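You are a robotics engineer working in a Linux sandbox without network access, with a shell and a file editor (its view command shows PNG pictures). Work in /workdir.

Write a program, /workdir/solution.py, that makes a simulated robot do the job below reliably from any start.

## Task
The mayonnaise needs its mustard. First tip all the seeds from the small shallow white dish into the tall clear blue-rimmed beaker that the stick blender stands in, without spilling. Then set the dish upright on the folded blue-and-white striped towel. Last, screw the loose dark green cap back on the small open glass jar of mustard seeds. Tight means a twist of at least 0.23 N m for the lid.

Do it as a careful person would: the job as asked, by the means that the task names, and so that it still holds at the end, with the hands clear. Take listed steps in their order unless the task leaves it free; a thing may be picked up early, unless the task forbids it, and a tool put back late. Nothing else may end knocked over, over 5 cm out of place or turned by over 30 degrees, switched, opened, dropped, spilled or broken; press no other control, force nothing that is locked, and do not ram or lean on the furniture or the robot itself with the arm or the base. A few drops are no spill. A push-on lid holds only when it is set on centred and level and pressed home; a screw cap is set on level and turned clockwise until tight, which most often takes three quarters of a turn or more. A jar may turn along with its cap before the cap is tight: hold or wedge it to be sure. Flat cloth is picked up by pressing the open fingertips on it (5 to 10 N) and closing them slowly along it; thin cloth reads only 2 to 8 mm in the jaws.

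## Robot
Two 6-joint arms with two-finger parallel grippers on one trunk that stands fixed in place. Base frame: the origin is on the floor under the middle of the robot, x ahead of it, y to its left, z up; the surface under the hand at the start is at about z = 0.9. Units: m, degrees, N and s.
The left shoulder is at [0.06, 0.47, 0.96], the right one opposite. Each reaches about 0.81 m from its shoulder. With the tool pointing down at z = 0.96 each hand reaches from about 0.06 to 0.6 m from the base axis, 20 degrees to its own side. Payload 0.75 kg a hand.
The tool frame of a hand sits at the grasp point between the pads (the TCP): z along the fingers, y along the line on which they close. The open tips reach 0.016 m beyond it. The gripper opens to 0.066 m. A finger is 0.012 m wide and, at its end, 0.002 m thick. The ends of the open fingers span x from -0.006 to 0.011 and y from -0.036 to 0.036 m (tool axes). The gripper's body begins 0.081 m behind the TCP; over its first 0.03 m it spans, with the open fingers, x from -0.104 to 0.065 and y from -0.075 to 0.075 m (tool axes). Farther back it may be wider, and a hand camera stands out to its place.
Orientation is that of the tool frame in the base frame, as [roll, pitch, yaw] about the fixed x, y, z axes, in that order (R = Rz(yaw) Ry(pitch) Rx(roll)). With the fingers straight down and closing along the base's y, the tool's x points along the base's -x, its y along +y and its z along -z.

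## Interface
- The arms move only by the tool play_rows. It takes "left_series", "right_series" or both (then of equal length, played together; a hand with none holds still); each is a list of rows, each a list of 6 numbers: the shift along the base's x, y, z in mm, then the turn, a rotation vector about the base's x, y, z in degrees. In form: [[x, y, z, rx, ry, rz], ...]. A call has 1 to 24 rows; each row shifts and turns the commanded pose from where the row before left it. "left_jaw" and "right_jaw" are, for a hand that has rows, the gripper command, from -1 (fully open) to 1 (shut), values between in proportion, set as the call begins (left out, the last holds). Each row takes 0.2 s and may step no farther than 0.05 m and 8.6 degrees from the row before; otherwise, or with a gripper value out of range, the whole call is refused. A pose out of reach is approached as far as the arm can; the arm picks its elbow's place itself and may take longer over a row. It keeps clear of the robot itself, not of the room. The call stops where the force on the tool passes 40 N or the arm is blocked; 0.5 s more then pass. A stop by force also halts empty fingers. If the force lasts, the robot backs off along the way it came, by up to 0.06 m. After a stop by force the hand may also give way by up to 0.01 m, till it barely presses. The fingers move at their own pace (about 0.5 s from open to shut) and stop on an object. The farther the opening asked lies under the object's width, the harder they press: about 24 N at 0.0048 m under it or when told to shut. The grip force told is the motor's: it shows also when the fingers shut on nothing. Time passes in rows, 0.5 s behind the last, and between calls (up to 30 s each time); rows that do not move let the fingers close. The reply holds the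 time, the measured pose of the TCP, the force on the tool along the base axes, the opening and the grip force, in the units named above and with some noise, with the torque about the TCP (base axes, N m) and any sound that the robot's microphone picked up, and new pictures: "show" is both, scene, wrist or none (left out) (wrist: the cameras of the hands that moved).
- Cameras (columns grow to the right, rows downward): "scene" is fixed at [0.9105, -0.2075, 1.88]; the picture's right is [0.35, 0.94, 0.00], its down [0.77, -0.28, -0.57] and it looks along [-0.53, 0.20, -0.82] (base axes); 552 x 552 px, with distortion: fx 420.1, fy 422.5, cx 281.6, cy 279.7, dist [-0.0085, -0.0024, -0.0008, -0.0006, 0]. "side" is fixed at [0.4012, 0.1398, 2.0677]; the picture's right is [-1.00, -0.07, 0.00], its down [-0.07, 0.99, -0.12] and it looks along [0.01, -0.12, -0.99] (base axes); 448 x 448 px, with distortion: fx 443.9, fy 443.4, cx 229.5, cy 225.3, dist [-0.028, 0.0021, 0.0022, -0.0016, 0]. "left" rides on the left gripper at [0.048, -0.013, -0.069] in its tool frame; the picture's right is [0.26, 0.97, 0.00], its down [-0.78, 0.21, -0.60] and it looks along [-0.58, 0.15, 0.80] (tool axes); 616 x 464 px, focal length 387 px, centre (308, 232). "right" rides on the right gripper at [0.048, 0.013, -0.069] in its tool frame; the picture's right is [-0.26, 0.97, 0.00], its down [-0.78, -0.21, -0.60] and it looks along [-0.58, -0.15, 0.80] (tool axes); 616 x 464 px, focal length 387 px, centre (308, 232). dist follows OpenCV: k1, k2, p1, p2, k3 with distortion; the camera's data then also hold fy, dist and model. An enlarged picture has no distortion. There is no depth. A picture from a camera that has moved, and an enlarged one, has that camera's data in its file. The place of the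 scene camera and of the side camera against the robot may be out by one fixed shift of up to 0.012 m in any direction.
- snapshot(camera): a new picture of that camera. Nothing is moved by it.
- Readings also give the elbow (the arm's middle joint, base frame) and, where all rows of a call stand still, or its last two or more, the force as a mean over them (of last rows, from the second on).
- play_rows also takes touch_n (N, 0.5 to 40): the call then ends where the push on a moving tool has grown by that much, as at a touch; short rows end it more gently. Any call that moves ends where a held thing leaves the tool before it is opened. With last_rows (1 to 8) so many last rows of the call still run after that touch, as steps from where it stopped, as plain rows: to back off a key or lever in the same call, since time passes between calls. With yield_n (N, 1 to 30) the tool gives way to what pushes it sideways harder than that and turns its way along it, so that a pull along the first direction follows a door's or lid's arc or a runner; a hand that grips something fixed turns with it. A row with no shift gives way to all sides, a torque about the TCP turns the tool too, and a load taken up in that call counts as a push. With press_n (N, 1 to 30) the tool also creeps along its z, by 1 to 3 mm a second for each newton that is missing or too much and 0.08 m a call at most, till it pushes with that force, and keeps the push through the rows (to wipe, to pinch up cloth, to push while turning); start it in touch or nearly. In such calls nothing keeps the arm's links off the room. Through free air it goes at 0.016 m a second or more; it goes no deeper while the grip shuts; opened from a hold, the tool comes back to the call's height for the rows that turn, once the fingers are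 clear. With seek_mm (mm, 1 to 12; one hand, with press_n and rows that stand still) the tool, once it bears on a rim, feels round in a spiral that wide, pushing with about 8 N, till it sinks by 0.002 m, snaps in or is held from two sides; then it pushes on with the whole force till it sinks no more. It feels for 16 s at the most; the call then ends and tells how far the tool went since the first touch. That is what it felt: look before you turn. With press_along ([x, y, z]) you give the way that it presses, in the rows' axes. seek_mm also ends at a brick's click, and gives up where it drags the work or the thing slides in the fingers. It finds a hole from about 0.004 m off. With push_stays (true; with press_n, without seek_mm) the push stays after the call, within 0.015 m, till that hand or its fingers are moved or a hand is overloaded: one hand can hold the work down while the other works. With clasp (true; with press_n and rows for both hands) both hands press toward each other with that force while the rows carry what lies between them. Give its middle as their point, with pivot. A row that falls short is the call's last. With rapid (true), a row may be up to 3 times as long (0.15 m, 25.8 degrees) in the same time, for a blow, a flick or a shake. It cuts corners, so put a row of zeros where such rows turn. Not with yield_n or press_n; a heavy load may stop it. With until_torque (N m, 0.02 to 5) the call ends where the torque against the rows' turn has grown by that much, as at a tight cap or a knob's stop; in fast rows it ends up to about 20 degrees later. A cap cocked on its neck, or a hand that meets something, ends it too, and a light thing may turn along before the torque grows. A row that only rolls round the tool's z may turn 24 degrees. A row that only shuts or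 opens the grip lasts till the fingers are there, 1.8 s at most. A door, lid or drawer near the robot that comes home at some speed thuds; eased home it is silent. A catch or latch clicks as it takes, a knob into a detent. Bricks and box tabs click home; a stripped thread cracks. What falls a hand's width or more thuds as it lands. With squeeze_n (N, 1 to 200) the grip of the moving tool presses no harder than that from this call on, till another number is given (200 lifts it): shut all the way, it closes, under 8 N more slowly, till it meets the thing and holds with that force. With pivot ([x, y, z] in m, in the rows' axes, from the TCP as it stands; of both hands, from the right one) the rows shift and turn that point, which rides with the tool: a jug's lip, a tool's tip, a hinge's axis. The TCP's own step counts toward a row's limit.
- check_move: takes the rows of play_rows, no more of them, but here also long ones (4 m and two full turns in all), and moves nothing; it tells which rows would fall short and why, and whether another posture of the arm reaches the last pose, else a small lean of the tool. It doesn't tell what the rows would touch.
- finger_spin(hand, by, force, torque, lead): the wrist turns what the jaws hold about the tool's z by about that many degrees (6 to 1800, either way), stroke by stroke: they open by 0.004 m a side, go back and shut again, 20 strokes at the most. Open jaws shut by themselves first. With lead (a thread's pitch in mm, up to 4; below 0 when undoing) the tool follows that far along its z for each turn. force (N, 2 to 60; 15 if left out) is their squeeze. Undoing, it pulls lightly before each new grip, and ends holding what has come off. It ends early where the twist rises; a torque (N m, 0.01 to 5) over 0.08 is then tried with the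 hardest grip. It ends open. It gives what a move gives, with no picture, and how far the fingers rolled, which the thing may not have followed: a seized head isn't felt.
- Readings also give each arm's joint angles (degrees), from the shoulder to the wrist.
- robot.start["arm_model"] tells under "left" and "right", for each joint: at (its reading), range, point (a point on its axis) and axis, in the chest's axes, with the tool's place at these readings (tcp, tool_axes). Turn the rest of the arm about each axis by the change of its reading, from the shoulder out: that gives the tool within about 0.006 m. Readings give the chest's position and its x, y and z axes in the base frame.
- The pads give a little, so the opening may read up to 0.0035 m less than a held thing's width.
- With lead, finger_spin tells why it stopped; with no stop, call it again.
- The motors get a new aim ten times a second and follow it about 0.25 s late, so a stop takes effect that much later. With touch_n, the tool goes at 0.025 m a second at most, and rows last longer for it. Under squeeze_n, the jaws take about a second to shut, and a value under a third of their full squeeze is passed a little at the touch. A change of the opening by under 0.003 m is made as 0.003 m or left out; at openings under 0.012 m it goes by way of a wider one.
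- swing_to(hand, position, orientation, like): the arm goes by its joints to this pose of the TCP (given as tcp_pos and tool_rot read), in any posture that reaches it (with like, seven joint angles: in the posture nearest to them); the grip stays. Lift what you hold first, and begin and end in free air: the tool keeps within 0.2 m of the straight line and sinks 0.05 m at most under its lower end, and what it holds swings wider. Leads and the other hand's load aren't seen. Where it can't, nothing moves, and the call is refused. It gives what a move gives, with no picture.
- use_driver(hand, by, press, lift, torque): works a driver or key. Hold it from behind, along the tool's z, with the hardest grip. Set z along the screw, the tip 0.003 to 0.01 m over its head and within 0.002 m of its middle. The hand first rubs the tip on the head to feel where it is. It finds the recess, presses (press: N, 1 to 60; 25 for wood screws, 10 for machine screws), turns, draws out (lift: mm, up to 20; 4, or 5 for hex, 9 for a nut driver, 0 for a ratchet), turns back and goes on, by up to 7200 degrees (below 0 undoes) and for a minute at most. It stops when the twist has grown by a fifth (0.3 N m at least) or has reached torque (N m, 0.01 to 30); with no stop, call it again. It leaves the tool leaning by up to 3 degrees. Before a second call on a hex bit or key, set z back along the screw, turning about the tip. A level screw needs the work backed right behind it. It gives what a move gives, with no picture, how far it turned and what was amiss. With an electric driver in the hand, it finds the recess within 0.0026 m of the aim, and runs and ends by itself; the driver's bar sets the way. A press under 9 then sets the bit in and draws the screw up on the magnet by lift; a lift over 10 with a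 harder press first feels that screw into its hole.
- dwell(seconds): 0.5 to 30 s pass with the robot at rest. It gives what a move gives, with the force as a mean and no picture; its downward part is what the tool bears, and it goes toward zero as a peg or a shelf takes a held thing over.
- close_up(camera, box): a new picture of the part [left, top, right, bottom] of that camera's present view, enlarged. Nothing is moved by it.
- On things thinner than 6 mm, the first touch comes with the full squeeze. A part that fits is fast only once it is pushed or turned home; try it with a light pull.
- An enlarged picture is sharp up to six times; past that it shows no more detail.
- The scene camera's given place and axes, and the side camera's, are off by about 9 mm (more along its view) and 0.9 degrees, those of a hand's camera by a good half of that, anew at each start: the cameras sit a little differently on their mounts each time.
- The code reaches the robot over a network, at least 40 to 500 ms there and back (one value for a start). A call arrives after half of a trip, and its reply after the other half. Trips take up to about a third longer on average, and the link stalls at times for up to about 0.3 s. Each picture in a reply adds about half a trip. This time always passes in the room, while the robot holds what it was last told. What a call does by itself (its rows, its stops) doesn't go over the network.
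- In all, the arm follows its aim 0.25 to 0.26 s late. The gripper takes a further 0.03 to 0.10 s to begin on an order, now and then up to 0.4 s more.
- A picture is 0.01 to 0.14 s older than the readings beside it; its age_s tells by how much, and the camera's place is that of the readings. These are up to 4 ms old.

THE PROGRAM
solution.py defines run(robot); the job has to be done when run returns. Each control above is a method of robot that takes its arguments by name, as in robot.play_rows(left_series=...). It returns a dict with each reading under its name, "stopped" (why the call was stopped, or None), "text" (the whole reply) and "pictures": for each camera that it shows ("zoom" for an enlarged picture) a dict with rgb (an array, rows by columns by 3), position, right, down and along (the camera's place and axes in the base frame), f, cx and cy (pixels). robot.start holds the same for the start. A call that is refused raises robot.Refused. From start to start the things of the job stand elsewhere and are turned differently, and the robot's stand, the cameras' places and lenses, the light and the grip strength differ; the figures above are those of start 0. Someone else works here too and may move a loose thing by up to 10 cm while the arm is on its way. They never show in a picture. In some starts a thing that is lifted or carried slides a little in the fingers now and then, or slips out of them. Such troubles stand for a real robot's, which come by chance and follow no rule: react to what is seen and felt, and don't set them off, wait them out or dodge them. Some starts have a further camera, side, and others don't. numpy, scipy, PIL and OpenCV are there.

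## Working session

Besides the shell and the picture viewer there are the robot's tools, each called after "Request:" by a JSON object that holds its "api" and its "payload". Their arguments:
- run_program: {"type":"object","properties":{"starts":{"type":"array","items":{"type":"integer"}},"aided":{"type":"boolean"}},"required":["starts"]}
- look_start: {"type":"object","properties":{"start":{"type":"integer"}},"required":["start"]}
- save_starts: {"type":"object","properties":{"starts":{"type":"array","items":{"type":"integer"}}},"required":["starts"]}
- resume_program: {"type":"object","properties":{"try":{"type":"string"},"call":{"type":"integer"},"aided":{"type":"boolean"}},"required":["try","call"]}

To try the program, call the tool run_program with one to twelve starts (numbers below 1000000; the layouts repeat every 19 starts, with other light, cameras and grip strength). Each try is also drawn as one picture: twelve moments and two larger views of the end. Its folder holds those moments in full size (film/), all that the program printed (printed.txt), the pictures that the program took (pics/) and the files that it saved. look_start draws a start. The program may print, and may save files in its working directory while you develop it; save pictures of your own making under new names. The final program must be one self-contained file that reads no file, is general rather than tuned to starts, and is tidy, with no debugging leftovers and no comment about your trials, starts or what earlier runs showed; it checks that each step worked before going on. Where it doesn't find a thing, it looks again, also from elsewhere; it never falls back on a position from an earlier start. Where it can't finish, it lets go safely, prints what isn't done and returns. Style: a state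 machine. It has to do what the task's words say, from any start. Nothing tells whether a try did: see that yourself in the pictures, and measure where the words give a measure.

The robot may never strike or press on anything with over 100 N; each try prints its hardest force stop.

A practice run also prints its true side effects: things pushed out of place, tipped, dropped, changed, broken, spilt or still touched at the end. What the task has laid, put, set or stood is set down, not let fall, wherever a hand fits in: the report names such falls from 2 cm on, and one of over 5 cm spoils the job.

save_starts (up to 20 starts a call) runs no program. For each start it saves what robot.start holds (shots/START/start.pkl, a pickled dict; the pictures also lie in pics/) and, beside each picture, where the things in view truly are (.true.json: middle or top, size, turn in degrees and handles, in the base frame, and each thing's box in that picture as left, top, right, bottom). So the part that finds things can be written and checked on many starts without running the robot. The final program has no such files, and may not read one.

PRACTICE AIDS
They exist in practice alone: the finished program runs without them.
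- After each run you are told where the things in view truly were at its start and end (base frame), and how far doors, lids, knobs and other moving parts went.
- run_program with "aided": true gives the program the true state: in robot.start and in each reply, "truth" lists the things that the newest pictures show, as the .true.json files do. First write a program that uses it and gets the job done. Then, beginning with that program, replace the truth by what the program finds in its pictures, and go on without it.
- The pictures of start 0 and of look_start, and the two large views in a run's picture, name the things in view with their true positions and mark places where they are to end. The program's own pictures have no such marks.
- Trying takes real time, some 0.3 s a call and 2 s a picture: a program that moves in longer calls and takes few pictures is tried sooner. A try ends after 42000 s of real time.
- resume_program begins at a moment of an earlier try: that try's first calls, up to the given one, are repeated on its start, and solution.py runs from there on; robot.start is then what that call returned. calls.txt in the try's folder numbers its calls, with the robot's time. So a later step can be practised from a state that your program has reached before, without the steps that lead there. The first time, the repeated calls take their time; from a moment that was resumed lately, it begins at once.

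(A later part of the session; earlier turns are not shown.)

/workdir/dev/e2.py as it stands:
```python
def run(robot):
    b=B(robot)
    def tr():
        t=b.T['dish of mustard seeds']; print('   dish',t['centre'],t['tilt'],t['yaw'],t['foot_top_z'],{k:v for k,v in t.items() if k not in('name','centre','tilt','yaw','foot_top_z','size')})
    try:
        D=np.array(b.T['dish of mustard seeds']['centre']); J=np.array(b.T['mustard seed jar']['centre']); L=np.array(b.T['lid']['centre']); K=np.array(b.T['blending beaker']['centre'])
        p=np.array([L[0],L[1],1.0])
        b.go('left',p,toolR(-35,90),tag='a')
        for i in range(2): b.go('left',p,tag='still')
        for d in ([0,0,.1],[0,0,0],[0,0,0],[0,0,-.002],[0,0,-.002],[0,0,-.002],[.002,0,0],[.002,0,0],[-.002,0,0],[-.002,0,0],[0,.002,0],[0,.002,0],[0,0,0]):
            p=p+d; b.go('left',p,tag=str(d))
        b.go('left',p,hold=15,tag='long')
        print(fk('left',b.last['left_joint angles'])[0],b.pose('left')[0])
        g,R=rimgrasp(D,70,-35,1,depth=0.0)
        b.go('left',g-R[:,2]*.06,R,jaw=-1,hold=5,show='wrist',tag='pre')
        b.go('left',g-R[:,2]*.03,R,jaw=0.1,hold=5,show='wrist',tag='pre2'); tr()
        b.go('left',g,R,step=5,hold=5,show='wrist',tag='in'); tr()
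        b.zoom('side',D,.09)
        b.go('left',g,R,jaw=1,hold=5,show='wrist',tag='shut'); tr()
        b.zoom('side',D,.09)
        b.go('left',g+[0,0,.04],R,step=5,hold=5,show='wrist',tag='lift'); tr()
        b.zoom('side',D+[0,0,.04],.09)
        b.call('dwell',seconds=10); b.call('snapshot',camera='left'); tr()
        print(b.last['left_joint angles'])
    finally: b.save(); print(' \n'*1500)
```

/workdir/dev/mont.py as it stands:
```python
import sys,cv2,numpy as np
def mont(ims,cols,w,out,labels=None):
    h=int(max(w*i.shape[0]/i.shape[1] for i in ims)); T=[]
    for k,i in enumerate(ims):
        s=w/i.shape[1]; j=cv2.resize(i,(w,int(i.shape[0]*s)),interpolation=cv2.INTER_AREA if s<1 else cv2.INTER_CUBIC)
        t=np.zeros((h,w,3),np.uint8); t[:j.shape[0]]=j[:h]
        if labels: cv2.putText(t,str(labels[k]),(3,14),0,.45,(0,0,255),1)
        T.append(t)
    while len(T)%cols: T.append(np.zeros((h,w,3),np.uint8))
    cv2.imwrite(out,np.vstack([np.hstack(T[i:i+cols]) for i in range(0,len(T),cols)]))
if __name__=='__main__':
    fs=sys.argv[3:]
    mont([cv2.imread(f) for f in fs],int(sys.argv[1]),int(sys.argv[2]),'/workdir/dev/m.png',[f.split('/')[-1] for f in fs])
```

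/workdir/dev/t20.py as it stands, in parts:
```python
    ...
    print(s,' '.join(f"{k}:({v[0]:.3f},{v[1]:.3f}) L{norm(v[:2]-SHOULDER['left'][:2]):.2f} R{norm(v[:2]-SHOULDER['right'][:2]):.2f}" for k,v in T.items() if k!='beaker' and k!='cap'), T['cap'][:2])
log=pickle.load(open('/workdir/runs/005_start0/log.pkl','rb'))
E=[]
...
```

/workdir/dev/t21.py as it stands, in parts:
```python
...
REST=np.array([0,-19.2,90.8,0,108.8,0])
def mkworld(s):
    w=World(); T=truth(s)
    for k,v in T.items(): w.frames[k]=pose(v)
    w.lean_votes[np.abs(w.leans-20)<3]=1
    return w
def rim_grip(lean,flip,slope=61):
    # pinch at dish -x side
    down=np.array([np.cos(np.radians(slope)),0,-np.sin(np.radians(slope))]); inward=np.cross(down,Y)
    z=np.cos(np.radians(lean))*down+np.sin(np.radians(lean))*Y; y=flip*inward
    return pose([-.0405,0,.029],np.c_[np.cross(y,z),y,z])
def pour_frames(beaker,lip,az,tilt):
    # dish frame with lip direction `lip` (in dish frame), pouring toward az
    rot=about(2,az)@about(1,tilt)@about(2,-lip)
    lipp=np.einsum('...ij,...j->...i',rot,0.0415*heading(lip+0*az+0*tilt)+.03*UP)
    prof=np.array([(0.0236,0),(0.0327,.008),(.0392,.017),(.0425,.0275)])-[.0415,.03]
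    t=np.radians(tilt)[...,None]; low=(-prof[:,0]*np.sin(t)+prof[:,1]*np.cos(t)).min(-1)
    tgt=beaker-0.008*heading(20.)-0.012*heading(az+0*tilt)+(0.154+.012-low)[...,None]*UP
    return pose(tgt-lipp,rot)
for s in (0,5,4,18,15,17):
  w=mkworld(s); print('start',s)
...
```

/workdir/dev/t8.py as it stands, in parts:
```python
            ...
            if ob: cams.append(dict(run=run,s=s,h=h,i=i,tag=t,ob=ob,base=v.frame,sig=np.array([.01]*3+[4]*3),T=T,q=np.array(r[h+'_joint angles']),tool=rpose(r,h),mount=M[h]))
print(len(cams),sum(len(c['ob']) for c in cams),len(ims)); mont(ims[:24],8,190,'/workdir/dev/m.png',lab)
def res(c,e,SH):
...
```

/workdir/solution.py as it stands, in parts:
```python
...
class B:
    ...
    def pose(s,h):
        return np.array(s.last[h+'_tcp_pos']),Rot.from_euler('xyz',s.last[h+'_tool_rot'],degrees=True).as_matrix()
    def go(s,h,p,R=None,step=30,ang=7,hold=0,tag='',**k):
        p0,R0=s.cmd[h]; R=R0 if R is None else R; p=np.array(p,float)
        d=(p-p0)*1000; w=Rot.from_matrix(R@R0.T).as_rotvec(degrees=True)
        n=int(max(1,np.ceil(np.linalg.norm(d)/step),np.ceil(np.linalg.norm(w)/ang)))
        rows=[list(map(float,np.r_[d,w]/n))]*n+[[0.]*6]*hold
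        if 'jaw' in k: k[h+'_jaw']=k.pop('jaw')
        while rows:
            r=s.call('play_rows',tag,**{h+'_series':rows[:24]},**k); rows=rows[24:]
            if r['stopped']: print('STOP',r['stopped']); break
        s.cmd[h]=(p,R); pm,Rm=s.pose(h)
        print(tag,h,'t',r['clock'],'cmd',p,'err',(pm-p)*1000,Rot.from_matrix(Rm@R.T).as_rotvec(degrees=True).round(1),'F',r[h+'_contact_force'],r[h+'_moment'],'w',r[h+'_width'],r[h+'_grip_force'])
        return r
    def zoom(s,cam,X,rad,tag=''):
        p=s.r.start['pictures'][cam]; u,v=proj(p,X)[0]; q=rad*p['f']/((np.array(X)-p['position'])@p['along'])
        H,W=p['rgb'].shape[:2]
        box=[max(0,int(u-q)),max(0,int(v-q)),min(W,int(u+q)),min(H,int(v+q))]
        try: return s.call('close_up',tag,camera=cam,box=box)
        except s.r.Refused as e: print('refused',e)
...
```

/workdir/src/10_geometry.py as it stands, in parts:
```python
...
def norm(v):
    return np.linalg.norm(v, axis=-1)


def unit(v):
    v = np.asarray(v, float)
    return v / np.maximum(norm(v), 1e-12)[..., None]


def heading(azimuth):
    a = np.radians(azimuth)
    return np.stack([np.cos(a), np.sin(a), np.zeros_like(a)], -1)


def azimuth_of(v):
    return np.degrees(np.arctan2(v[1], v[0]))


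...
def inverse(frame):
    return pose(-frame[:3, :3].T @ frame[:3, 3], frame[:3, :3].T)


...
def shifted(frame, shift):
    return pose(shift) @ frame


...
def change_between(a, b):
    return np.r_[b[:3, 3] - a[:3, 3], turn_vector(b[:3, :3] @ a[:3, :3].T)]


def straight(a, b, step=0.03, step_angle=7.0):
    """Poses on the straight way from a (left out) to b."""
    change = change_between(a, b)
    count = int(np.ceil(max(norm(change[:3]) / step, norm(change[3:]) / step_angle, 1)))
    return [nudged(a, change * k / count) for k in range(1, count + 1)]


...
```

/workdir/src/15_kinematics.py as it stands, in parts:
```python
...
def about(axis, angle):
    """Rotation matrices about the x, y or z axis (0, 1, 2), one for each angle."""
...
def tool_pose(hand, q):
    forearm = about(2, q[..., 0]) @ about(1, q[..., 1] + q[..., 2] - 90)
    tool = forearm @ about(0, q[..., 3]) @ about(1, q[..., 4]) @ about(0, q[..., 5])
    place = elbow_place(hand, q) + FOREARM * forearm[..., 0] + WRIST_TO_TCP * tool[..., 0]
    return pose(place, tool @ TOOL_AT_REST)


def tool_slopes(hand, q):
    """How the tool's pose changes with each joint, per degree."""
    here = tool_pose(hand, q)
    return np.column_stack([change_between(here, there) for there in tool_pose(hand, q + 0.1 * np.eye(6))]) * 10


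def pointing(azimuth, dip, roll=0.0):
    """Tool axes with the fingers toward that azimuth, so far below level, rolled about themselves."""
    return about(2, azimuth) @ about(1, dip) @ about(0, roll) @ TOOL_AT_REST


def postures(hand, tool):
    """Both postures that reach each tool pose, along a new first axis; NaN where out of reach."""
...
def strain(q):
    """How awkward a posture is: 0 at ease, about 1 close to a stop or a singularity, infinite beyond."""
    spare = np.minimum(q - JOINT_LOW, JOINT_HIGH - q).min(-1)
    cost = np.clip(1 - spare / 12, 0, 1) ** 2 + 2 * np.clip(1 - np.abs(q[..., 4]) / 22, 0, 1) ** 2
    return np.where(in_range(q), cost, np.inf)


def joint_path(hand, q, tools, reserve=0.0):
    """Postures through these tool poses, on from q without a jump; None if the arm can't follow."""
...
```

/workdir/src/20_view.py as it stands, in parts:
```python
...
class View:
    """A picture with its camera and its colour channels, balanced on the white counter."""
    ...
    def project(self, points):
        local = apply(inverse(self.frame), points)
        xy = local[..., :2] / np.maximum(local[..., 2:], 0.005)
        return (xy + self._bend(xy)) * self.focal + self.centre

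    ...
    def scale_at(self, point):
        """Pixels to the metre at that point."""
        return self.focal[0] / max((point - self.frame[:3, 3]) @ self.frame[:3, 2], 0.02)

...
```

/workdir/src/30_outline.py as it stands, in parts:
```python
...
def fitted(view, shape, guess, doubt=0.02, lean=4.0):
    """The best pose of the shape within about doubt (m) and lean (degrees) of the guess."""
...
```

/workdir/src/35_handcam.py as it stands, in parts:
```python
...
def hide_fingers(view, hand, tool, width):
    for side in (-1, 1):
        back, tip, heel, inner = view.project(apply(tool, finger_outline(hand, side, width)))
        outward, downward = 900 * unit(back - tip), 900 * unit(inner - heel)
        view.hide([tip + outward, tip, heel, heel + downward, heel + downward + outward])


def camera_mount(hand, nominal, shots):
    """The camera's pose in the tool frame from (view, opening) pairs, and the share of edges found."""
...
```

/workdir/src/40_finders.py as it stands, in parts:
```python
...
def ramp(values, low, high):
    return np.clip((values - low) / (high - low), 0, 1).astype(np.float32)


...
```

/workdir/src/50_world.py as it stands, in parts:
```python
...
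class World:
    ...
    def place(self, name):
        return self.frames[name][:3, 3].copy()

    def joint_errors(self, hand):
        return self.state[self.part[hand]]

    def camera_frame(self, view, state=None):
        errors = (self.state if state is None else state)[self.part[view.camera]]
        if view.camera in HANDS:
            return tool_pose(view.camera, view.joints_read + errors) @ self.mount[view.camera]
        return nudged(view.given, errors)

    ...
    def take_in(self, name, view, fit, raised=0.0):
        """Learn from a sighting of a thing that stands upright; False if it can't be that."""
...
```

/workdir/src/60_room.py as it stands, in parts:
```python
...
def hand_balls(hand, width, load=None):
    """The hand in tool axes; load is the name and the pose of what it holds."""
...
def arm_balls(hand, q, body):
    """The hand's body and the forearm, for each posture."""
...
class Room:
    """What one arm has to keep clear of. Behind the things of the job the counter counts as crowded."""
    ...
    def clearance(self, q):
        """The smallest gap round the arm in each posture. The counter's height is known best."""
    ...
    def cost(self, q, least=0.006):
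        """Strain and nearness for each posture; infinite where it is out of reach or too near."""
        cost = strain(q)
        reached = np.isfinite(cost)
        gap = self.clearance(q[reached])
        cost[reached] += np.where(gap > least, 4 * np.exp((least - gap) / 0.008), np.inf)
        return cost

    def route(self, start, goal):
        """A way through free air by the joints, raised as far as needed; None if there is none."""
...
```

```bash
cd /workdir && cat > dev/t22.py <<'E'
src=open('/workdir/dev/t21.py').read()
exec(src[:src.index('for s in (0,5')].replace('0.008*heading(20.)-0.012*','OFF*heading(20.)-0.008*'))
w=mkworld(0); oth=arm_balls('right',REST,hand_balls('right',.066))[-9:]
for OFF in (.012,.02):
  for lean,flip in ((-35,-1),(35,1),(0,1),(35,-1)):
    G=rim_grip(lean,flip)
    room=Room(w,'left',hand_balls('left',.01,('dish',inverse(G))),oth,('dish',))
    A=np.arange(-105,136,15.); L=np.arange(-120,121,30.)
    lip,az,tilt=np.meshgrid(L,A,np.arange(0,121,15.),indexing='ij')
    q=postures('left',pour_frames(w.place('beaker'),lip,az,tilt)@G); c=room.cost(q).max(-1); st=strain(q).max(-1)
    j=np.nan_to_num(np.abs(np.diff(q,axis=-2))).max((-1,-2))>45; c[j]=np.inf; st[j]=np.inf
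    print('off',OFF,'lean',lean,'flip',flip); print('     '+' '.join(f'{a:4.0f}' for a in A))
    for i,l in enumerate(L):
        if np.isfinite(st[:,i]).any(): print(f'{l:4.0f} '+' '.join((f'{x:4.1f}' if np.isfinite(x) else '   x' if np.isfinite(y) else '   .') for x,y in zip(c[:,i].min(0),st[:,i].min(0))))
E
python dev/t22.py 2>&1 | grep -v Warn
```

```text
off 0.012 lean -35 flip -1
     -105  -90  -75  -60  -45  -30  -15    0   15   30   45   60   75   90  105  120  135
-120    x    x    .    .    .    .    .    .    .    .    .    .    .    .    .    .    .
  30    .    .    .    .    .    .    .    .    .    .    x    x    .    .    .    .    .
  60    .    .    .    .    .    .    .    .    .    .    x    x    x    x    .    .    .
  90    .    .    .    .    .    .    .    .    .    .    .    x    x    .    .    .    .
off 0.012 lean 35 flip 1
     -105  -90  -75  -60  -45  -30  -15    0   15   30   45   60   75   90  105  120  135
 -90    x    .    .    .    .    .    .    .    .    .    .    .    .    .    .    .    .
 -60    x    x    .    .    .    .    .    .    .    .    .    .    .    .    .    .    .
 -30    x    x    .    .    .    .    .    .    .    .    .    .    .    .    .    .    .
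 120    .    .    .    .    .    .    .    .    .    .    x    x    x    x    .    .    .
off 0.012 lean 0 flip 1
     -105  -90  -75  -60  -45  -30  -15    0   15   30   45   60   75   90  105  120  135
-120    x    .    .    .    .    .    .    .    .    .    .    .    .    .    .    .    .
 -90    x    .    .    .    .    .    .    .    .    .    .    .    .    .    .    .    .
  90    .    .    .    .    .    .    .    .    .    .    .    x    x    .    .    .    .
 120    .    .    .    .    .    .    .    .    .    .    .    x    x    x    .    .    .
off 0.012 lean 35 flip -1
     -105  -90  -75  -60  -45  -30  -15    0   15   30   45   60   75   90  105  120  135
 -90    x    .    .    .    .    .    .    .    .    .    .    .    .    .    .    .    .
 -60    x    x    .    .    .    .    .    .    .    .    .    .    .    .    .    .    .
 -30    x    x    .    .    .    .    .    .    .    .    .    .    .    .    .    .    .
 120    .    .    .    .    .    .    .    .    .    .    x    x    x    x    .    .    .
off 0.02 lean -35 flip -1
     -105  -90  -75  -60  -45  -30  -15    0   15   30   45   60   75   90  105  120  135
-120    x    x    .    .    .    .    .    .    .    .    .    .    .    .    .    .    .
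  30    .    .    .    .    .    .    .    .    .    .    x    x    .    .    .    .    .
  60    .    .    .    .    .    .    .    .    .    .    x    x    x    x    .    .    .
  90    .    .    .    .    .    .    .    .    .    .    .    x    x    .    .    .    .
off 0.02 lean 35 flip 1
     -105  -90  -75  -60  -45  -30  -15    0   15   30   45   60   75   90  105  120  135
 -90    x    .    .    .    .    .    .    .    .    .    .    .    .    .    .    .    .
 -60    x    x    .    .    .    .    .    .    .    .    .    .    .    .    .    .    .
 -30    x    x    .    .    .    .    .    .    .    .    .    .    .    .    .    .    .
  90    .    .    .    .    .    .    .    .    .    .    .  3.5    .    .    .    .    .
 120    .    .    .    .    .    .    .    .    .    .    x    x    x  3.5    .    .    .
off 0.02 lean 0 flip 1
     -105  -90  -75  -60  -45  -30  -15    0   15   30   45   60   75   90  105  120  135
-120    x    .    .    .    .    .    .    .    .    .    .    .    .    .    .    .    .
 -90    x    .    .    .    .    .    .    .    .    .    .    .    .    .    .    .    .
 -60    x    .    .    .    .    .    .    .    .    .    .    .    .    .    .    .    .
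  60    .    .    .    .    .    .    .    .    .    .    .  3.2    .    .    .    .    .
  90    .    .    .    .    .    .    .    .    .    .    .    x    x    .    .    .    .
 120    .    .    .    .    .    .    .    .    .    .    .    x    x    x    .    .    .
off 0.02 lean 35 flip -1
     -105  -90  -75  -60  -45  -30  -15    0   15   30   45   60   75   90  105  120  135
 -90    x    .    .    .    .    .    .    .    .    .    .    .    .    .    .    .    .
 -60    x    x    .    .    .    .    .    .    .    .    .    .    .    .    .    .    .
 -30    x    x    .    .    .    .    .    .    .    .    .    .    .    .    .    .    .
  90    .    .    .    .    .    .    .    .    .    .    .    x    .    .    .    .    .
 120    .    .    .    .    .    .    .    .    .    .    x    x    x  3.5    .    .    .
```

```bash
cd /workdir && cat > dev/t23.py <<'E'
src=open('/workdir/dev/t21.py').read()
exec(src[:src.index('for s in (0,5')].replace('0.008*heading(20.)-0.012*','OFF*heading(20.)-0.008*'))
w=mkworld(0); oth=arm_balls('right',REST,hand_balls('right',.066))[-9:]
OFF=.02
for lean,flip,l,a in ((35,1,120,75),(-35,-1,60,75),(35,1,-30,-90)):
    G=rim_grip(lean,flip); body=hand_balls('left',.01,('dish',inverse(G)))
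    lip,az,tilt=np.meshgrid([float(l)],[float(a)],np.arange(0,121,15.),indexing='ij')
    T=(pour_frames(w.place('beaker'),lip,az,tilt)@G)[0,0]
    q=postures('left',T)[0]
    print(np.c_[q.round(),T[:,:3,3].round(3)])
    C=np.array([Room(w,'left',b[None],oth,('dish',)).clearance(q) for b in body]); print(C.min(0),C.argmin(0))
E
python dev/t23.py 2>&1 | grep -v Warn
```

```text
[[ -37.      26.      57.      34.      68.      84.       0.583    0.202    1.095]
 [ -33.      23.      60.      19.      62.      84.       0.583    0.202    1.095]
 [ -28.      20.      64.       3.      55.      86.       0.583    0.204    1.093]
 [ -22.      19.      70.     -16.      50.      93.       0.584    0.207    1.09 ]
 [ -18.      18.      75.     -37.      47.     102.       0.585    0.211    1.088]
 [ -13.      18.      80.     -59.      48.     113.       0.587    0.216    1.088]
 [ -10.      20.      84.     -79.      52.     122.       0.588    0.222    1.088]
 [  -8.      23.      88.     -96.      58.     128.       0.589    0.227    1.087]
 [  -7.      26.      91.    -111.      65.     132.       0.591    0.232    1.085]]
[0.01   0.0108 0.0109 0.0105 0.0084 0.0081 0.0098 0.011  0.0033] [43 45 45 31 31 31 31 31 25]
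[[ -28.      21.      66.     -11.      50.    -120.       0.572    0.163    1.095]
 [ -24.      19.      70.     -31.      47.    -113.       0.573    0.165    1.105]
 [ -19.      18.      76.     -53.      45.    -102.       0.574    0.17     1.113]
 [ -15.      19.      81.     -75.      48.     -91.       0.577    0.18     1.118]
 [ -12.      20.      85.     -94.      53.     -83.       0.58     0.192    1.123]
 [ -11.      22.      89.    -110.      60.     -79.       0.584    0.206    1.127]
 [ -10.      25.      92.    -124.      68.     -78.       0.588    0.222    1.129]
 [ -10.      29.      94.    -137.      77.     -79.       0.592    0.237    1.126]
 [ -12.      33.      95.    -150.      84.     -82.       0.596    0.251    1.12 ]]
[ 0.01    0.0108  0.0109  0.0105  0.0084  0.0081  0.0098 -0.0041 -0.0261] [42 43 43 29 29 29 29 10 10]
[[-21.     15.     75.     15.     48.    114.      0.604   0.306   1.095]
 [-25.     18.     67.     29.     59.    114.      0.604   0.303   1.109]
 [-30.     23.     60.     41.     69.    117.      0.604   0.296   1.12 ]
 [-35.     28.     54.     53.     77.    122.      0.604   0.284   1.129]
 [-38.     35.     47.     64.     83.    129.      0.604   0.268   1.136]
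 [-41.     41.     41.     76.     88.    138.      0.604   0.25    1.141]
 [-43.     47.     37.     87.     90.    146.      0.604   0.23    1.144]
 [-45.     51.     37.     97.     90.    152.      0.604   0.21    1.141]
 [-45.     53.     41.    108.     90.    156.      0.604   0.192   1.132]]
[0.0019 0.0022 0.0018 0.0008 0.     0.0002 0.002  0.005  0.009 ] [28 28 28 28 28 28 28 28 28]
```

```bash
cd /workdir && cat > src/65_arm.py <<'E'
# --------------------------------------------------------------------------------------
# Moving an arm. Paths are planned in the joints, so that their friction can be made up for.
# --------------------------------------------------------------------------------------

SLACK = np.array([0.13, 0.72, 0.40, 0.13, 0.23, 0.13])    # how far a joint trails its aim
SAG = np.array([0.0, 0.55, 0.55, 0.0, -0.2, 0.0])         # how far it hangs off it besides
STILL = [0.0] * 6


class Trouble(Exception):
    """A step did not go as planned."""


class Link:
    """The robot with its latest readings."""

    def __init__(self, robot):
        self.robot, self.readings = robot, robot.start

    def call(self, control, **arguments):
        try:
            reply = getattr(self.robot, control)(**arguments)
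        except self.robot.Refused as refusal:
            raise Trouble(f"{control} was refused: {refusal}") from refusal
        if "left_tcp_pos" in reply:
            self.readings = reply
        return reply


def joints_near(hand, q, tool):
    """The posture close to q that puts the tool exactly there."""
    weights = np.array([1000, 1000, 1000, 3, 3, 3.0])
    slopes = tool_slopes(hand, q) * weights[:, None]
    miss = change_between(tool_pose(hand, q), tool) * weights
    return q + np.linalg.solve(slopes.T @ slopes + 0.3 * np.eye(6), slopes.T @ miss)


def paced(hand, path, step):
    """The path in even rows of at most that length, with shorter ones at both ends."""
    tools = tool_pose(hand, path)
    changes = np.array([change_between(a, b) for a, b in zip(tools, tools[1:])])
    rows = np.max([norm(changes[:, :3]), norm(changes[:, 3:]) / 200, np.abs(np.diff(path, axis=0)).max(1) / 270],
                  axis=0) / step
    along = np.r_[0, np.cumsum(rows + 1e-9)]
    shares = np.r_[0, 0.4, np.ones(int(along[-1] + 0.2)), 0.4].cumsum()
    return np.column_stack([np.interp(shares / shares[-1] * along[-1], along, joint) for joint in path.T])


class Arm:
    def __init__(self, hand, link, world):
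        self.hand, self.link, self.world = hand, link, world
        self.aim = self.rest = self.joints_read
        self.trailing = np.zeros(6)
        self.load = None

    def reading(self, name):
        return np.array(self.link.readings[f"{self.hand}_{name}"])

    @property
    def tool_read(self):
        return pose(self.reading("tcp_pos"), Rotation.from_euler("xyz", self.reading("tool_rot"), True).as_matrix())

    @property
    def joints_read(self):
        rough = np.delete(self.reading("joint angles"), 2) * JOINT_SENSE[self.hand]
        return joints_near(self.hand, rough, self.tool_read)

    @property
    def joints(self):
        return self.joints_read + self.world.joint_errors(self.hand)

    @property
    def tool(self):
        return tool_pose(self.hand, self.joints)

    @property
    def width(self):
        return float(self.reading("width"))

    def balls(self):
        return arm_balls(self.hand, self.joints, hand_balls(self.hand, self.width))

    def play(self, rows, opening=None, **options):
        if opening is not None:
            options[f"{self.hand}_jaw"] = float(np.clip(1 - 2 * opening / FULL_OPENING, -1, 1))
        return self.link.call("play_rows", **{f"{self.hand}_series": rows}, **options)

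    def set_jaws(self, opening, **options):
        self.play([STILL] * 6, opening, **options)

    def lose_aim(self):
        """After the robot has moved the aim by itself, all that is known is where the arm stands."""
        self.aim, self.trailing = self.joints_read - SAG, np.zeros(6)

    def follow(self, path, step=0.03, pause=2, **options):
        """Go through these postures. A stop is trouble unless the options ask for one; then it is returned."""
        rows = []
        for move in np.diff(paced(self.hand, np.vstack([self.joints, path]), step), axis=0):
            taken_up = (np.sign(move) - self.trailing) * ramp(np.abs(move), 0.01, 0.03)
            before = tool_pose(self.hand, self.aim)
            self.aim, self.trailing = self.aim + move + taken_up * SLACK, self.trailing + taken_up
            row = change_between(before, tool_pose(self.hand, self.aim)) * [1000, 1000, 1000, 1, 1, 1]
            parts = int(max(norm(row[:3]) / 49, norm(row[3:]) / 8.4)) + 1
            rows += [(row / parts).tolist()] * parts
        rows += [STILL] * pause
        for first in range(0, len(rows), 24):
            stopped = self.play(rows[first:first + 24], **options)["stopped"]
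            if stopped:
                self.lose_aim()
                if "touch_n" in options or "until_torque" in options:
                    return stopped
                raise Trouble(f"the {self.hand} arm was stopped: {stopped}")
        return None

    def settle(self, q, within=0.001):
        """Creep up on the posture until the tool is that close to its place."""
        for _ in range(5):
            miss = change_between(self.tool, tool_pose(self.hand, q))
            if norm(miss[:3]) < within and norm(miss[3:]) < 500 * within:
                return
            self.follow([q], 0.01, pause=3)

    def path_through(self, tools):
        path = joint_path(self.hand, self.joints, tools)
        if path is None:
            raise Trouble(f"the {self.hand} arm can't reach that far")
        return path

    def move(self, tool, step=0.02, within=0.001):
        """Take the tool straight to this pose."""
        path = self.path_through(straight(self.tool, tool, 0.008, 3.0))
        self.follow(path, step)
        self.settle(path[-1], within)

    def travel(self, room, q, within=0.004):
        """Take the arm through free air to this posture."""
        path = room.route(self.joints, q)
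        if path is None:
            raise Trouble(f"the {self.hand} arm has no free way")
        self.follow(path)
        self.settle(q, within)


E
cat > dev/trace.py <<'E'

# ---- development tracing (not part of the final program) ----
import pickle, time, traceback
np.set_printoptions(precision=4, suppress=True, linewidth=200)
NAMES = dict(dish='dish of mustard seeds', jar='mustard seed jar', cap='lid', beaker='blending beaker', towel='folded tea towel')
LOG, TRUE, NOTES = [], {}, []
def note(*a):
    NOTES.append(f'[{len(LOG)-1}] ' + ' '.join(f'{x:.3f}' if isinstance(x, (float, np.floating)) else str(x) for x in a))
def _truth(r):
    t = r.get('truth')
    if t:
        if isinstance(t, dict):
            t = t.get('things') or [x for v in t.values() for x in (v['things'] if isinstance(v, dict) else v)]
        for x in t:
            for k, n in NAMES.items():
                if x['name'] == n: TRUE[k] = x
_init = Link.__init__
def _i(self, robot):
    _init(self, robot); LOG.append(['start', {}, robot.start, {}]); _truth(robot.start)
Link.__init__ = _i
_call = Link.call
def _c(self, control, **k):
    r = _call(self, control, **k); LOG.append([control, k, r, {}]); _truth(r)
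    if r.get('stopped'): note('STOPPED', control, r['stopped'])
    for line in r['text'].split('\n'):
        if 'sound' in line or 'heard' in line: note('SOUND', line)
    return r
Link.call = _c
def finish():
    for e in LOG:
        e[2] = dict(e[2]); e[2]['pictures'] = {c: dict(p, rgb=cv2.imencode('.png', np.asarray(p['rgb']))[1]) for c, p in (e[2].get('pictures') or {}).items()}
    pickle.dump(LOG, open('log.pkl', 'wb')); open('notes.txt', 'w').write('\n'.join(NOTES) + '\n')
E
cat > dev/e5.py <<'E'
def rim_grip(lean,flip,slope=61):
    down=np.array([np.cos(np.radians(slope)),0,-np.sin(np.radians(slope))]); inward=np.cross(down,Y)
    z=np.cos(np.radians(lean))*down+np.sin(np.radians(lean))*Y; y=flip*inward
    return pose([-.0405,0,.029],np.c_[np.cross(y,z),y,z])
def pour_frames(beaker,lip,az,tilt):
    rot=about(2,az)@about(1,tilt)@about(2,-lip)
    lipp=rot@(0.0415*heading(lip)+.03*UP)
    prof=np.array([(0.0236,0),(0.0327,.008),(.0392,.017),(.0425,.0275)])-[.0415,.03]
    t=np.radians(tilt); low=(-prof[:,0]*np.sin(t)+prof[:,1]*np.cos(t)).min(-1)
    return pose(beaker-0.016*heading(20.)-0.008*heading(az)+(0.154+.018-low)*UP-lipp,rot)
def exp(robot):
    link=Link(robot); w=World(); arms={h:Arm(h,link,w) for h in HANDS}; L=arms['left']
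    w.lean_votes[np.abs(w.leans-20)<3]=1
    pic=robot.start['pictures']['left']; nom=inverse(L.tool_read)@View(pic).given
    w.mount['left'],sh=camera_mount('left',nom,[(View(pic),L.width)]); note('mount',sh)
    def tp(n): return np.r_[TRUE[n]['centre'][:2],.9]
    for n in THINGS: w.frames[n]=pose(tp(n)); w.state[w.part[n]]=tp(n)[:2]
    _f=Arm.follow
    def f(s,path,*a,**k):
        r=_f(s,path,*a,**k); note('follow',s.hand,'miss',(change_between(tool_pose(s.hand,np.array(path[-1])),s.tool)*[1e3,1e3,1e3,1,1,1]).round(1),'dq',(s.joints-path[-1]).round(2),'F',s.reading('contact_force'),'w',s.width); return r
    Arm.follow=f
    def room(h='left',ig=(),wd=None): return Room(w,h,hand_balls(h,wd or arms[h].width,arms[h].load),arms[OTHER[h]].balls(),ig)
    def hview():
        v=View(link.call('snapshot',camera='left')['pictures']['left'],'left'); v.joints_read=joints_near('left',L.joints_read,v.given@inverse(nom)); v.frame=w.camera_frame(v); hide_fingers(v,'left',v.frame@inverse(w.mount['left']),L.width); LOG[-1][3].update(frame=v.frame,mount=w.mount['left'],width=L.width); return v
    def see(n):
        v=hview(); fit=fitted(v,SHAPES[n],pose(tp(n)),.025); ok=fit.match>.55 and w.take_in(n,v,fit); note('see',n,fit.match,fit.shown,ok,(w.place(n)-tp(n))*1e3,w.joint_errors('left').round(1))
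    def zoom(cam,X,rad):
        v=View(robot.start['pictures'][cam]); u=v.project(X); q=rad*v.scale_at(X)
        link.call('close_up',camera=cam,box=[int(x) for x in np.r_[np.maximum(u-q,0),np.minimum(u+q,v.size)]])
    for n in ('beaker','jar','dish'):
        p=w.place(n)+SHAPES[n].height*UP; az=azimuth_of(p-SHOULDER['left'])
        for dip in (80,70,60,50,40):
            R=pointing(az,dip); T=pose(p-R@(nom[:3,3]+.2*unit([-.045,.013,.089])),R); q=postures('left',T)[0]
            if np.isfinite(room().cost(q[None])[0]): break
        note(n,'dip',dip,q.round()); L.travel(room(),q); see(n)
    G=rim_grip(35,1); yaws=np.arange(-180,180,10.)
    q=postures('left',pose(w.place('dish'),about(2,yaws))@G)[0]; c=room(ig=('dish',),wd=.03).cost(q)+np.nan_to_num(np.abs(q-[-37,26,57,34,68,84]).sum(-1))/200; i=c.argmin(); note('yaw',yaws[i],q[i].round())
    T=lambda: pose(w.place('dish'),about(2,yaws[i]))@G
    L.travel(room(),postures('left',shifted(T(),.06*UP))[0]); see('dish'); L.set_jaws(.03)
    L.move(shifted(T(),.03*UP)); L.move(T(),.01); hview(); L.set_jaws(0); note('grip',L.width,L.reading('grip_force'),TRUE['dish']); hview()
    L.move(shifted(T(),.05*UP),.01,.003); v=hview(); note(TRUE['dish'])
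    fit=fitted(v,SHAPES['dish'],L.tool@inverse(G),.008,8); note('inhand',fit.match,fit.shown,change_between(L.tool@inverse(G),fit.frame))
    L.load=('dish',inverse(G))
    P=lambda t: pour_frames(w.place('beaker'),110.,75.,float(t))@G
    up=L.tool; up[2,3]=P(0)[2,3]+.005; up[:2,3]-=.02*unit((up[:3,3]-SHOULDER['left'])[:2]); L.move(up,.02,.004); L.move(P(0),.02,.002)
    for t in range(0,121,10):
        L.move(P(t),.01,.002); hview(); LOG[-1][3]['tilt']=t; zoom('scene',w.place('beaker')+.15*UP,.13); LOG[-1][3]['tilt']=t; note('tilt',t,TRUE['dish'])
    L.follow(L.path_through([P(t) for t in range(115,-1,-5)]),.02); hview()
    for back in np.arange(0,.12,.01):
        p=w.place('towel')+.017*UP+back*unit((SHOULDER['left']-w.place('towel'))*[1,1,0])
        q=postures('left',pose(p+.04*UP,about(2,yaws))@G)[0]; c=room(ig=('dish','towel')).cost(q); c[q[...,2]<38]=np.inf; i=c.argmin()
        if np.isfinite(c[i]): break
    note('back',back,q[i].round()); L.travel(room(ig=('dish',)),q[i],.002); hview()
    T=pose(p,about(2,yaws[i]))@G
    for dz in (.01,.004,0,-.003): L.move(shifted(T,dz*UP),.008); hview(); note(dz,TRUE['dish'])
    L.set_jaws(.03); L.load=None; hview(); L.move(shifted(T,.04*UP),.01,.004); hview(); note(TRUE['dish']); w.frames['dish']=pose(p)
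    L.travel(room(),L.rest)
    R=arms['right']; az=azimuth_of(w.place('jar')-SHOULDER['right'])
    T=pose(w.place('jar')+.09*UP-.08*heading(az),pointing(az,10.)); q=postures('right',T)[1]; note('right',q.round())
    R.travel(room('right'),q); link.call('snapshot',camera='right'); R.travel(room('right'),R.rest)
def run(robot):
    try: exp(robot)
    except Exception: note(traceback.format_exc())
    finish()
E
cat src/*.py dev/trace.py dev/e5.py > solution.py && python -c "import solution"
```

```text
(no output)
```

Request:
{"api": "run_program", "payload": {"starts": [2], "aided": true}}

```text
start 2: the program ran to its end; ended at 200 s after 126 calls; force stops 0; side effects: none; picture: runs/007_start2/film.png
truly, at the start (base frame, m): dish of mustard seeds middle [0.464, 0.113, 0.915], turned -144.0 degrees; blending beaker middle [0.643, 0.278, 0.977], turned -90.0 degrees; folded tea towel middle [0.41, -0.136, 0.908], turned -145.0 degrees; mustard seed jar middle [0.338, 0.052, 0.95], turned 164.0 degrees; lid middle [0.42, 0.25, 0.909], turned -90.0 degrees; top drawer middle [0.479, 0.365, 0.78], slid to 0.0 (shut 0.0, open 0.475); blender turbo key middle [0.695, 0.296, 1.203], slid to -0.0 (shut 0.0, open 0.002); blender shaft middle [0.67, 0.287, 1.0], turned -70.0 degrees; blender on key middle [0.701, 0.298, 1.227], slid to -0.0 (shut 0.0, open 0.002); pestle middle [0.63, -0.62, 0.919], turned -10.0 degrees; stick blender middle [0.719, 0.304, 1.171], turned -70.0 degrees
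truly, at the end (base frame, m): dish of mustard seeds middle [0.42, -0.14, 0.932], turned -138.0 degrees; blending beaker middle [0.643, 0.277, 0.977], turned -90.0 degrees; folded tea towel middle [0.409, -0.138, 0.908], turned -145.0 degrees; mustard seed jar middle [0.338, 0.052, 0.95], turned 164.0 degrees; lid middle [0.42, 0.25, 0.909], turned -90.0 degrees; top drawer middle [0.479, 0.365, 0.78], slid to 0.0 (shut 0.0, open 0.475); blender turbo key middle [0.696, 0.296, 1.203], slid to -0.0 (shut 0.0, open 0.002); pestle middle [0.63, -0.62, 0.919], turned -10.0 degrees; blender shaft middle [0.67, 0.287, 1.0], turned -70.0 degrees; blender on key middle [0.702, 0.298, 1.227], slid to -0.0 (shut 0.0, open 0.002); stick blender middle [0.72, 0.305, 1.171], turned -70.0 degrees
truly, parts that move: top drawer slides from 0 (shut) to 475 (open) mm: 0 at the start, 0 to 0 on the way, 0 at the end; blender turbo key slides from 0 (shut) to 2 (open) mm: -0 at the start, -0 to -0 on the way, -0 at the end; blender on key slides from 0 (shut) to 2 (open) mm: -0 at the start, -0 to -0 on the way, -0 at the end; speed dial turns from 0 (shut) to 160 (open) degrees: 0 at the start, 0 to 0 on the way, 0 at the end; socket switch turns from -9 (shut) to 9 (open) degrees: 9 at the start, 9 to 9 on the way, 9 at the end; second drawer slides from 0 (shut) to 475 (open) mm: 0 at the start, 0 to 0 on the way, 0 at the end; double base unit drawer slides from 0 (shut) to 475 (open) mm: 0 at the start, 0 to 0 on the way, 0 at the end
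```

```bash
cd /workdir && cat >> dev/lib.py <<'E'
def load(run):
    d=sorted(glob.glob(f'/workdir/runs/{run}'))[-1]; log=pickle.load(open(d+'/log.pkl','rb'))
    for e in log:
        for p in e[2]['pictures'].values():
            if p['rgb'].ndim<3: p['rgb']=cv2.imdecode(p['rgb'],1)
    return log
def sheet(ims,cols,width,labels=None):
    out=[]
    H=int(width*max(i.shape[0]/i.shape[1] for i in ims))
    for k,i in enumerate(ims):
        i=cv2.resize(np.ascontiguousarray(i[...,::-1]),(width,int(width*i.shape[0]/i.shape[1])),interpolation=cv2.INTER_AREA); i=np.pad(i,((0,H-i.shape[0]),(0,0),(0,0)))
        if labels: cv2.putText(i,str(labels[k]),(3,14),0,.5,(0,0,255),1,cv2.LINE_AA)
        out.append(i)
    while len(out)%cols: out.append(out[0]*0)
    cv2.imwrite('/workdir/dev/m.png',np.vstack([np.hstack(out[i:i+cols]) for i in range(0,len(out),cols)]))
def pics(log,idx): return [list(log[i][2]['pictures'].values())[0]['rgb'] for i in idx]
E
sed -e "s/'name': 'dish of mustard seeds', //; s/  */ /g; s/'size[^]]*\], //" runs/007_start2/notes.txt | cut -c1-170 | head -60
cat > dev/t24.py <<'E'
exec(open('/workdir/dev/lib.py').read())
log=load('007_start2'); idx=[i for i,e in enumerate(log) if e[0]=='snapshot' and 'tilt' in e[3]][:12]
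sheet(pics(log,idx),4,380,[log[i][3]['tilt'] for i in idx])
E
python dev/t24.py
```

```text
[0] mount 1.000
[0] beaker dip 70 [-20. 31. 31. 1. 98. -1.]
[1] follow left miss [ 1.9 -0.4 -8.6 0.4 0.5 0.2] dq [-0.06 -0.1 1.86 0.25 -1.17 -0.16] F [-17.4 6.8 -9.6] w 0.066
[2] follow left miss [ 0.4 -0.9 0. 0. 0.4 -0.3] dq [ 0. 1.1 -2.06 -0.2 1.34 0.23] F [ 6.3 -2.6 8.3] w 0.066
[3] see beaker 0.838 1.000 True [ 1.971 -2.0427 0.1926] [ 0.9 -0. 0. -2.9 -0.5 -2.3]
[3] jar dip 80 [-58. 10. 70. 0. 90. -2.]
[4] follow left miss [ 0.1 0.1 -4.5 0.2 0. 0.1] dq [-0.01 -0.03 0.89 0.07 -0.69 -0.1 ] F [ 10.7 -16.3 9. ] w 0.066
[5] follow left miss [-1.3 -0.5 1.6 0. -0.1 -0. ] dq [-0.21 -0.02 -0.28 0.09 0.27 -0.15] F [-2.6 5.9 -8.4] w 0.066
[6] see jar 0.819 1.000 True [ 0.8266 -2.4939 -0.2017] [ 1.1 -0. -0. -3.8 -0.5 -1.9]
[6] dish dip 80 [-43. 17. 74. 0. 79. -2.]
[7] follow left miss [ 0. 2.2 2.6 -0.4 -0.3 0.1] dq [ 0.23 -0.66 0.54 -0.08 -0.35 0.1 ] F [ 0.1 -1.7 5. ] w 0.066
[8] see dish 1.000 1.000 True [ 0.7302 -2.5472 -0.4977] [ 1.1 -0. -0. -3.8 -0.4 -1.8]
[8] yaw -80.000 [-44. 13. 110. 45. 19. 79.]
[9] follow left miss [ 1.1 -1.4 -4. 0.7 1.7 -0.2] dq [ 0.3 1. -1.47 -3.56 1.61 3.56] F [ 11.2 -11.1 -0.4] w 0.066
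[10] follow left miss [ 0.4 0.5 -0.7 -0.1 0. 0. ] dq [ 0.12 0.02 0.14 -0.04 -0.25 0.01] F [ 11.8 -10.4 -0.4] w 0.066
[11] see dish 0.966 1.000 True [ 1.2697 -2.4737 -0.2529] [ 1.1 -0.1 -0. -3.8 -0.5 -2.4]
[13] follow left miss [-0.9 -0.3 5. -0.5 -0.3 -0.1] dq [-0.05 -0.65 0.08 -0.39 -0.01 0.31] F [-0.3 -1.9 6.1] w 0.030
[14] follow left miss [ 1.1 -0.3 0.4 -0.3 -0.1 0. ] dq [ 0.13 0.05 -0.03 0.09 -0.38 -0.21] F [-8.9 7.3 1.9] w 0.030
[15] follow left miss [ 0.6 1.1 -0.2 0.2 -0.1 -0. ] dq [ 0.12 -0. 0.06 0.19 -0.02 0.06] F [ 6.2 -2.7 -2.2] w 0.030
[16] follow left miss [-0.3 -0.8 0.9 0. 0.1 0.2] dq [-0.18 0.01 -0.26 -0.04 0.45 -0.17] F [-2.7 4.2 -5.5] w 0.030
[17] follow left miss [-0.4 0.6 -1.3 0.1 -0.1 -0.3] dq [ 0.05 -0.03 0.37 0.47 -0.41 -0.17] F [ 5.9 -9.1 0. ] w 0.030
[18] follow left miss [ 0.4 0.1 0.8 -0.1 0.1 0.2] dq [ 0.03 -0. -0.21 -0.35 0.27 0.13] F [-5.4 8.2 -2.7] w 0.030
[19] follow left miss [-2. -1.2 -1.9 -0.2 0.2 -0.6] dq [-0.01 0.01 0.33 -0.73 -0.67 0.86] F [ 0.6 -2.5 5.5] w 0.030
[20] follow left miss [1.1 0.9 0.2 0.3 0.1 0.4] dq [ 0.01 0.11 -0.31 -0.19 0.62 0.14] F [-7.4 9.8 1.8] w 0.030
[21] follow left miss [-0.4 -0.5 -0.8 0. -0.1 -0. ] dq [-0.11 0.1 0.07 0.58 -0.06 -0.62] F [ 9.3 -8.4 -1.2] w 0.030
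[22] follow left miss [-0.3 -0.3 -0.5 0. 0.3 -0.2] dq [ 0.08 0.05 -0.09 -1.19 -0.07 1.29] F [-0.6 1.1 -6. ] w 0.030
[24] grip 0.004 28.5 {'centre': [0.474, 0.111, 0.923], 'yaw': -133.0, 'tilt': 14, 'foot_top_z': [0.895, 0.951]}
[26] follow left miss [ 1.2 2. -6.5 0.6 -0.1 0.7] dq [-0.12 0.65 0.4 2.63 -0.07 -2.8 ] F [ 3.9 -0.1 -9.7] w 0.004
[27] follow left miss [ 0.4 -0.2 0.3 0.1 0.2 -0.1] dq [ 0.09 0.09 -0.3 -0.83 0.26 0.88] F [ 0.6 -1.2 -10.1] w 0.004
[28] {'centre': [0.474, 0.112, 0.972], 'yaw': -133.0, 'tilt': 14, 'foot_top_z': [0.944, 1.0]}
[28] inhand 0.858 0.525 [ 0.0088 -0.0012 0.0101 -9.9557 -5.2013 -2.7909]
[29] follow left miss [ 2.2 2.9 1.1 -0.1 -0.3 1.1] dq [ 0.12 -0.03 -0.04 1.02 0.17 -1.34] F [ 1.9 -0.8 -9.4] w 0.004
[30] follow left miss [ 1. -0.1 5.8 -0.4 -1.1 0. ] dq [-0.03 -0.36 -0.12 0.43 -0.52 -0.44] F [-15.3 11. -9. ] w 0.003
[31] follow left miss [-0.6 0.6 -0.9 0. -0. 0.1] dq [-0.01 -0.2 0.51 0.15 -0.19 -0.3 ] F [ 1.1 -2.1 3.5] w 0.003
[32] follow left miss [ 0.4 -0.1 -0.3 0.1 -0. -0.1] dq [-0. 0.11 -0.11 0.08 0.02 0.11] F [-17.3 12.4 -10. ] w 0.003
[34] tilt 0 {'centre': [0.625, 0.233, 1.092], 'yaw': -90.0, 'tilt': 14, 'foot_top_z': [1.065, 1.12]}
[35] follow left miss [ 2.1 -1.1 -8.9 0.6 0.6 -0.1] dq [-0.03 0.81 0.23 0.2 -0.27 -0.02] F [ 21.3 -15.5 7. ] w 0.003
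[36] follow left miss [-0.8 -0. 2.5 -0. 0.2 0.3] dq [-0.06 0.16 -0.81 -0.12 0.88 0.08] F [ 9.6 -7. -2.1] w 0.003
[37] follow left miss [ 1. -0.1 -0.8 0. -0.2 -0. ] dq [ 0.02 0.05 0.17 0.16 -0.38 -0.11] F [ 19.5 -13.4 7.2] w 0.003
[39] tilt 10 {'centre': [0.625, 0.232, 1.095], 'yaw': -90.0, 'tilt': 18, 'foot_top_z': [1.062, 1.127]}
[40] follow left miss [-0.5 -0.3 -2.6 0. 0.3 -0.1] dq [-0. 0.02 0.35 -0.12 -0.12 0.01] F [ 18.8 -11.7 5.7] w 0.003
[41] follow left miss [-0.6 1.5 2.1 0.1 -0. 0.1] dq [ 0.05 -0.16 -0.13 0.15 0.33 0.03] F [ 7. -4. -4.4] w 0.003
[42] follow left miss [ 0.1 0.3 2.6 -0.3 -0.3 0.3] dq [ 0.01 -0.17 -0.12 0.08 -0.03 -0.3 ] F [ 7. -2.3 5.2] w 0.003
[43] follow left miss [-0.4 -0.5 -0.6 -0.2 0. -0. ] dq [-0.01 -0.09 0.24 -0.13 -0.19 -0.06] F [ 2.8 -1.1 2.7] w 0.003
[45] tilt 20 {'centre': [0.623, 0.231, 1.096], 'yaw': -89.0, 'tilt': 25, 'foot_top_z': [1.06, 1.132]}
[46] follow left miss [ 0.4 -1. -3.5 0.3 0.4 -0.1] dq [-0.11 0.43 -0.16 0.13 0.21 0.04] F [ 22.5 -12.1 7.8] w 0.003
[47] follow left miss [ 0.3 0. -1.2 0.1 0.2 0.2] dq [-0.01 0.17 -0.1 0.09 0.12 -0.19] F [17.3 -9.1 4.8] w 0.003
[49] tilt 30 {'centre': [0.625, 0.233, 1.097], 'yaw': -87.0, 'tilt': 34, 'foot_top_z': [1.058, 1.135]}
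[50] follow left miss [-0.4 0.9 0.6 -0. -0.1 0.1] dq [ 0.05 -0.2 0.2 0.04 -0.08 -0.09] F [17.1 -8.2 4. ] w 0.003
[52] tilt 40 {'centre': [0.624, 0.235, 1.099], 'yaw': -84.0, 'tilt': 43, 'foot_top_z': [1.059, 1.139]}
[53] follow left miss [-0.5 0.9 -1. 0.1 -0.2 0. ] dq [ 0.02 -0.32 0.7 0.08 -0.52 0.2 ] F [22.4 -8.1 6.1] w 0.003
[55] tilt 50 {'centre': [0.625, 0.238, 1.099], 'yaw': -80.0, 'tilt': 52, 'foot_top_z': [1.054, 1.144]}
[56] follow left miss [-0.3 -0.1 5.3 0.1 -0.6 -0.1] dq [-0.09 -0.26 -0.52 0.35 0.22 -0.17] F [ 4.4 -2.9 5.4] w 0.003
[57] follow left miss [-0.3 0.5 1.4 -0.2 0. 0.2] dq [ 0.07 -0.14 0.02 -0.11 0.04 -0.16] F [ 2.1 -1.5 4.5] w 0.003
[59] tilt 60 {'centre': [0.626, 0.241, 1.103], 'yaw': -72.0, 'tilt': 62, 'foot_top_z': [1.053, 1.152]}
[60] follow left miss [-1.6 0.4 1.2 0.3 0.1 -0. ] dq [-0.06 -0.3 0.07 0.43 0.22 -0.31] F [-1. -0.7 3.2] w 0.003
[61] follow left miss [ 2. 0.4 1.4 -0.3 -0.4 0.2] dq [ 0.11 0.12 -0.2 -0.35 -0.34 0.25] F [-11. 1.4 -2.3] w 0.003
[62] follow left miss [-0.5 0.6 -3.1 0.1 0.3 -0.1] dq [ 0.08 0.07 0.39 -0.13 0.02 0.27] F [13.8 -1.4 1.8] w 0.003
[63] follow left miss [-0.4 -0.5 0.6 0.2 0.2 -0.1] dq [-0.1 0.07 -0.36 0.4 0.36 -0.42] F [-5. 1.3 -8.3] w 0.003
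[65] tilt 70 {'centre': [0.627, 0.244, 1.104], 'yaw': -59.0, 'tilt': 72, 'foot_top_z': [1.052, 1.156]}
```

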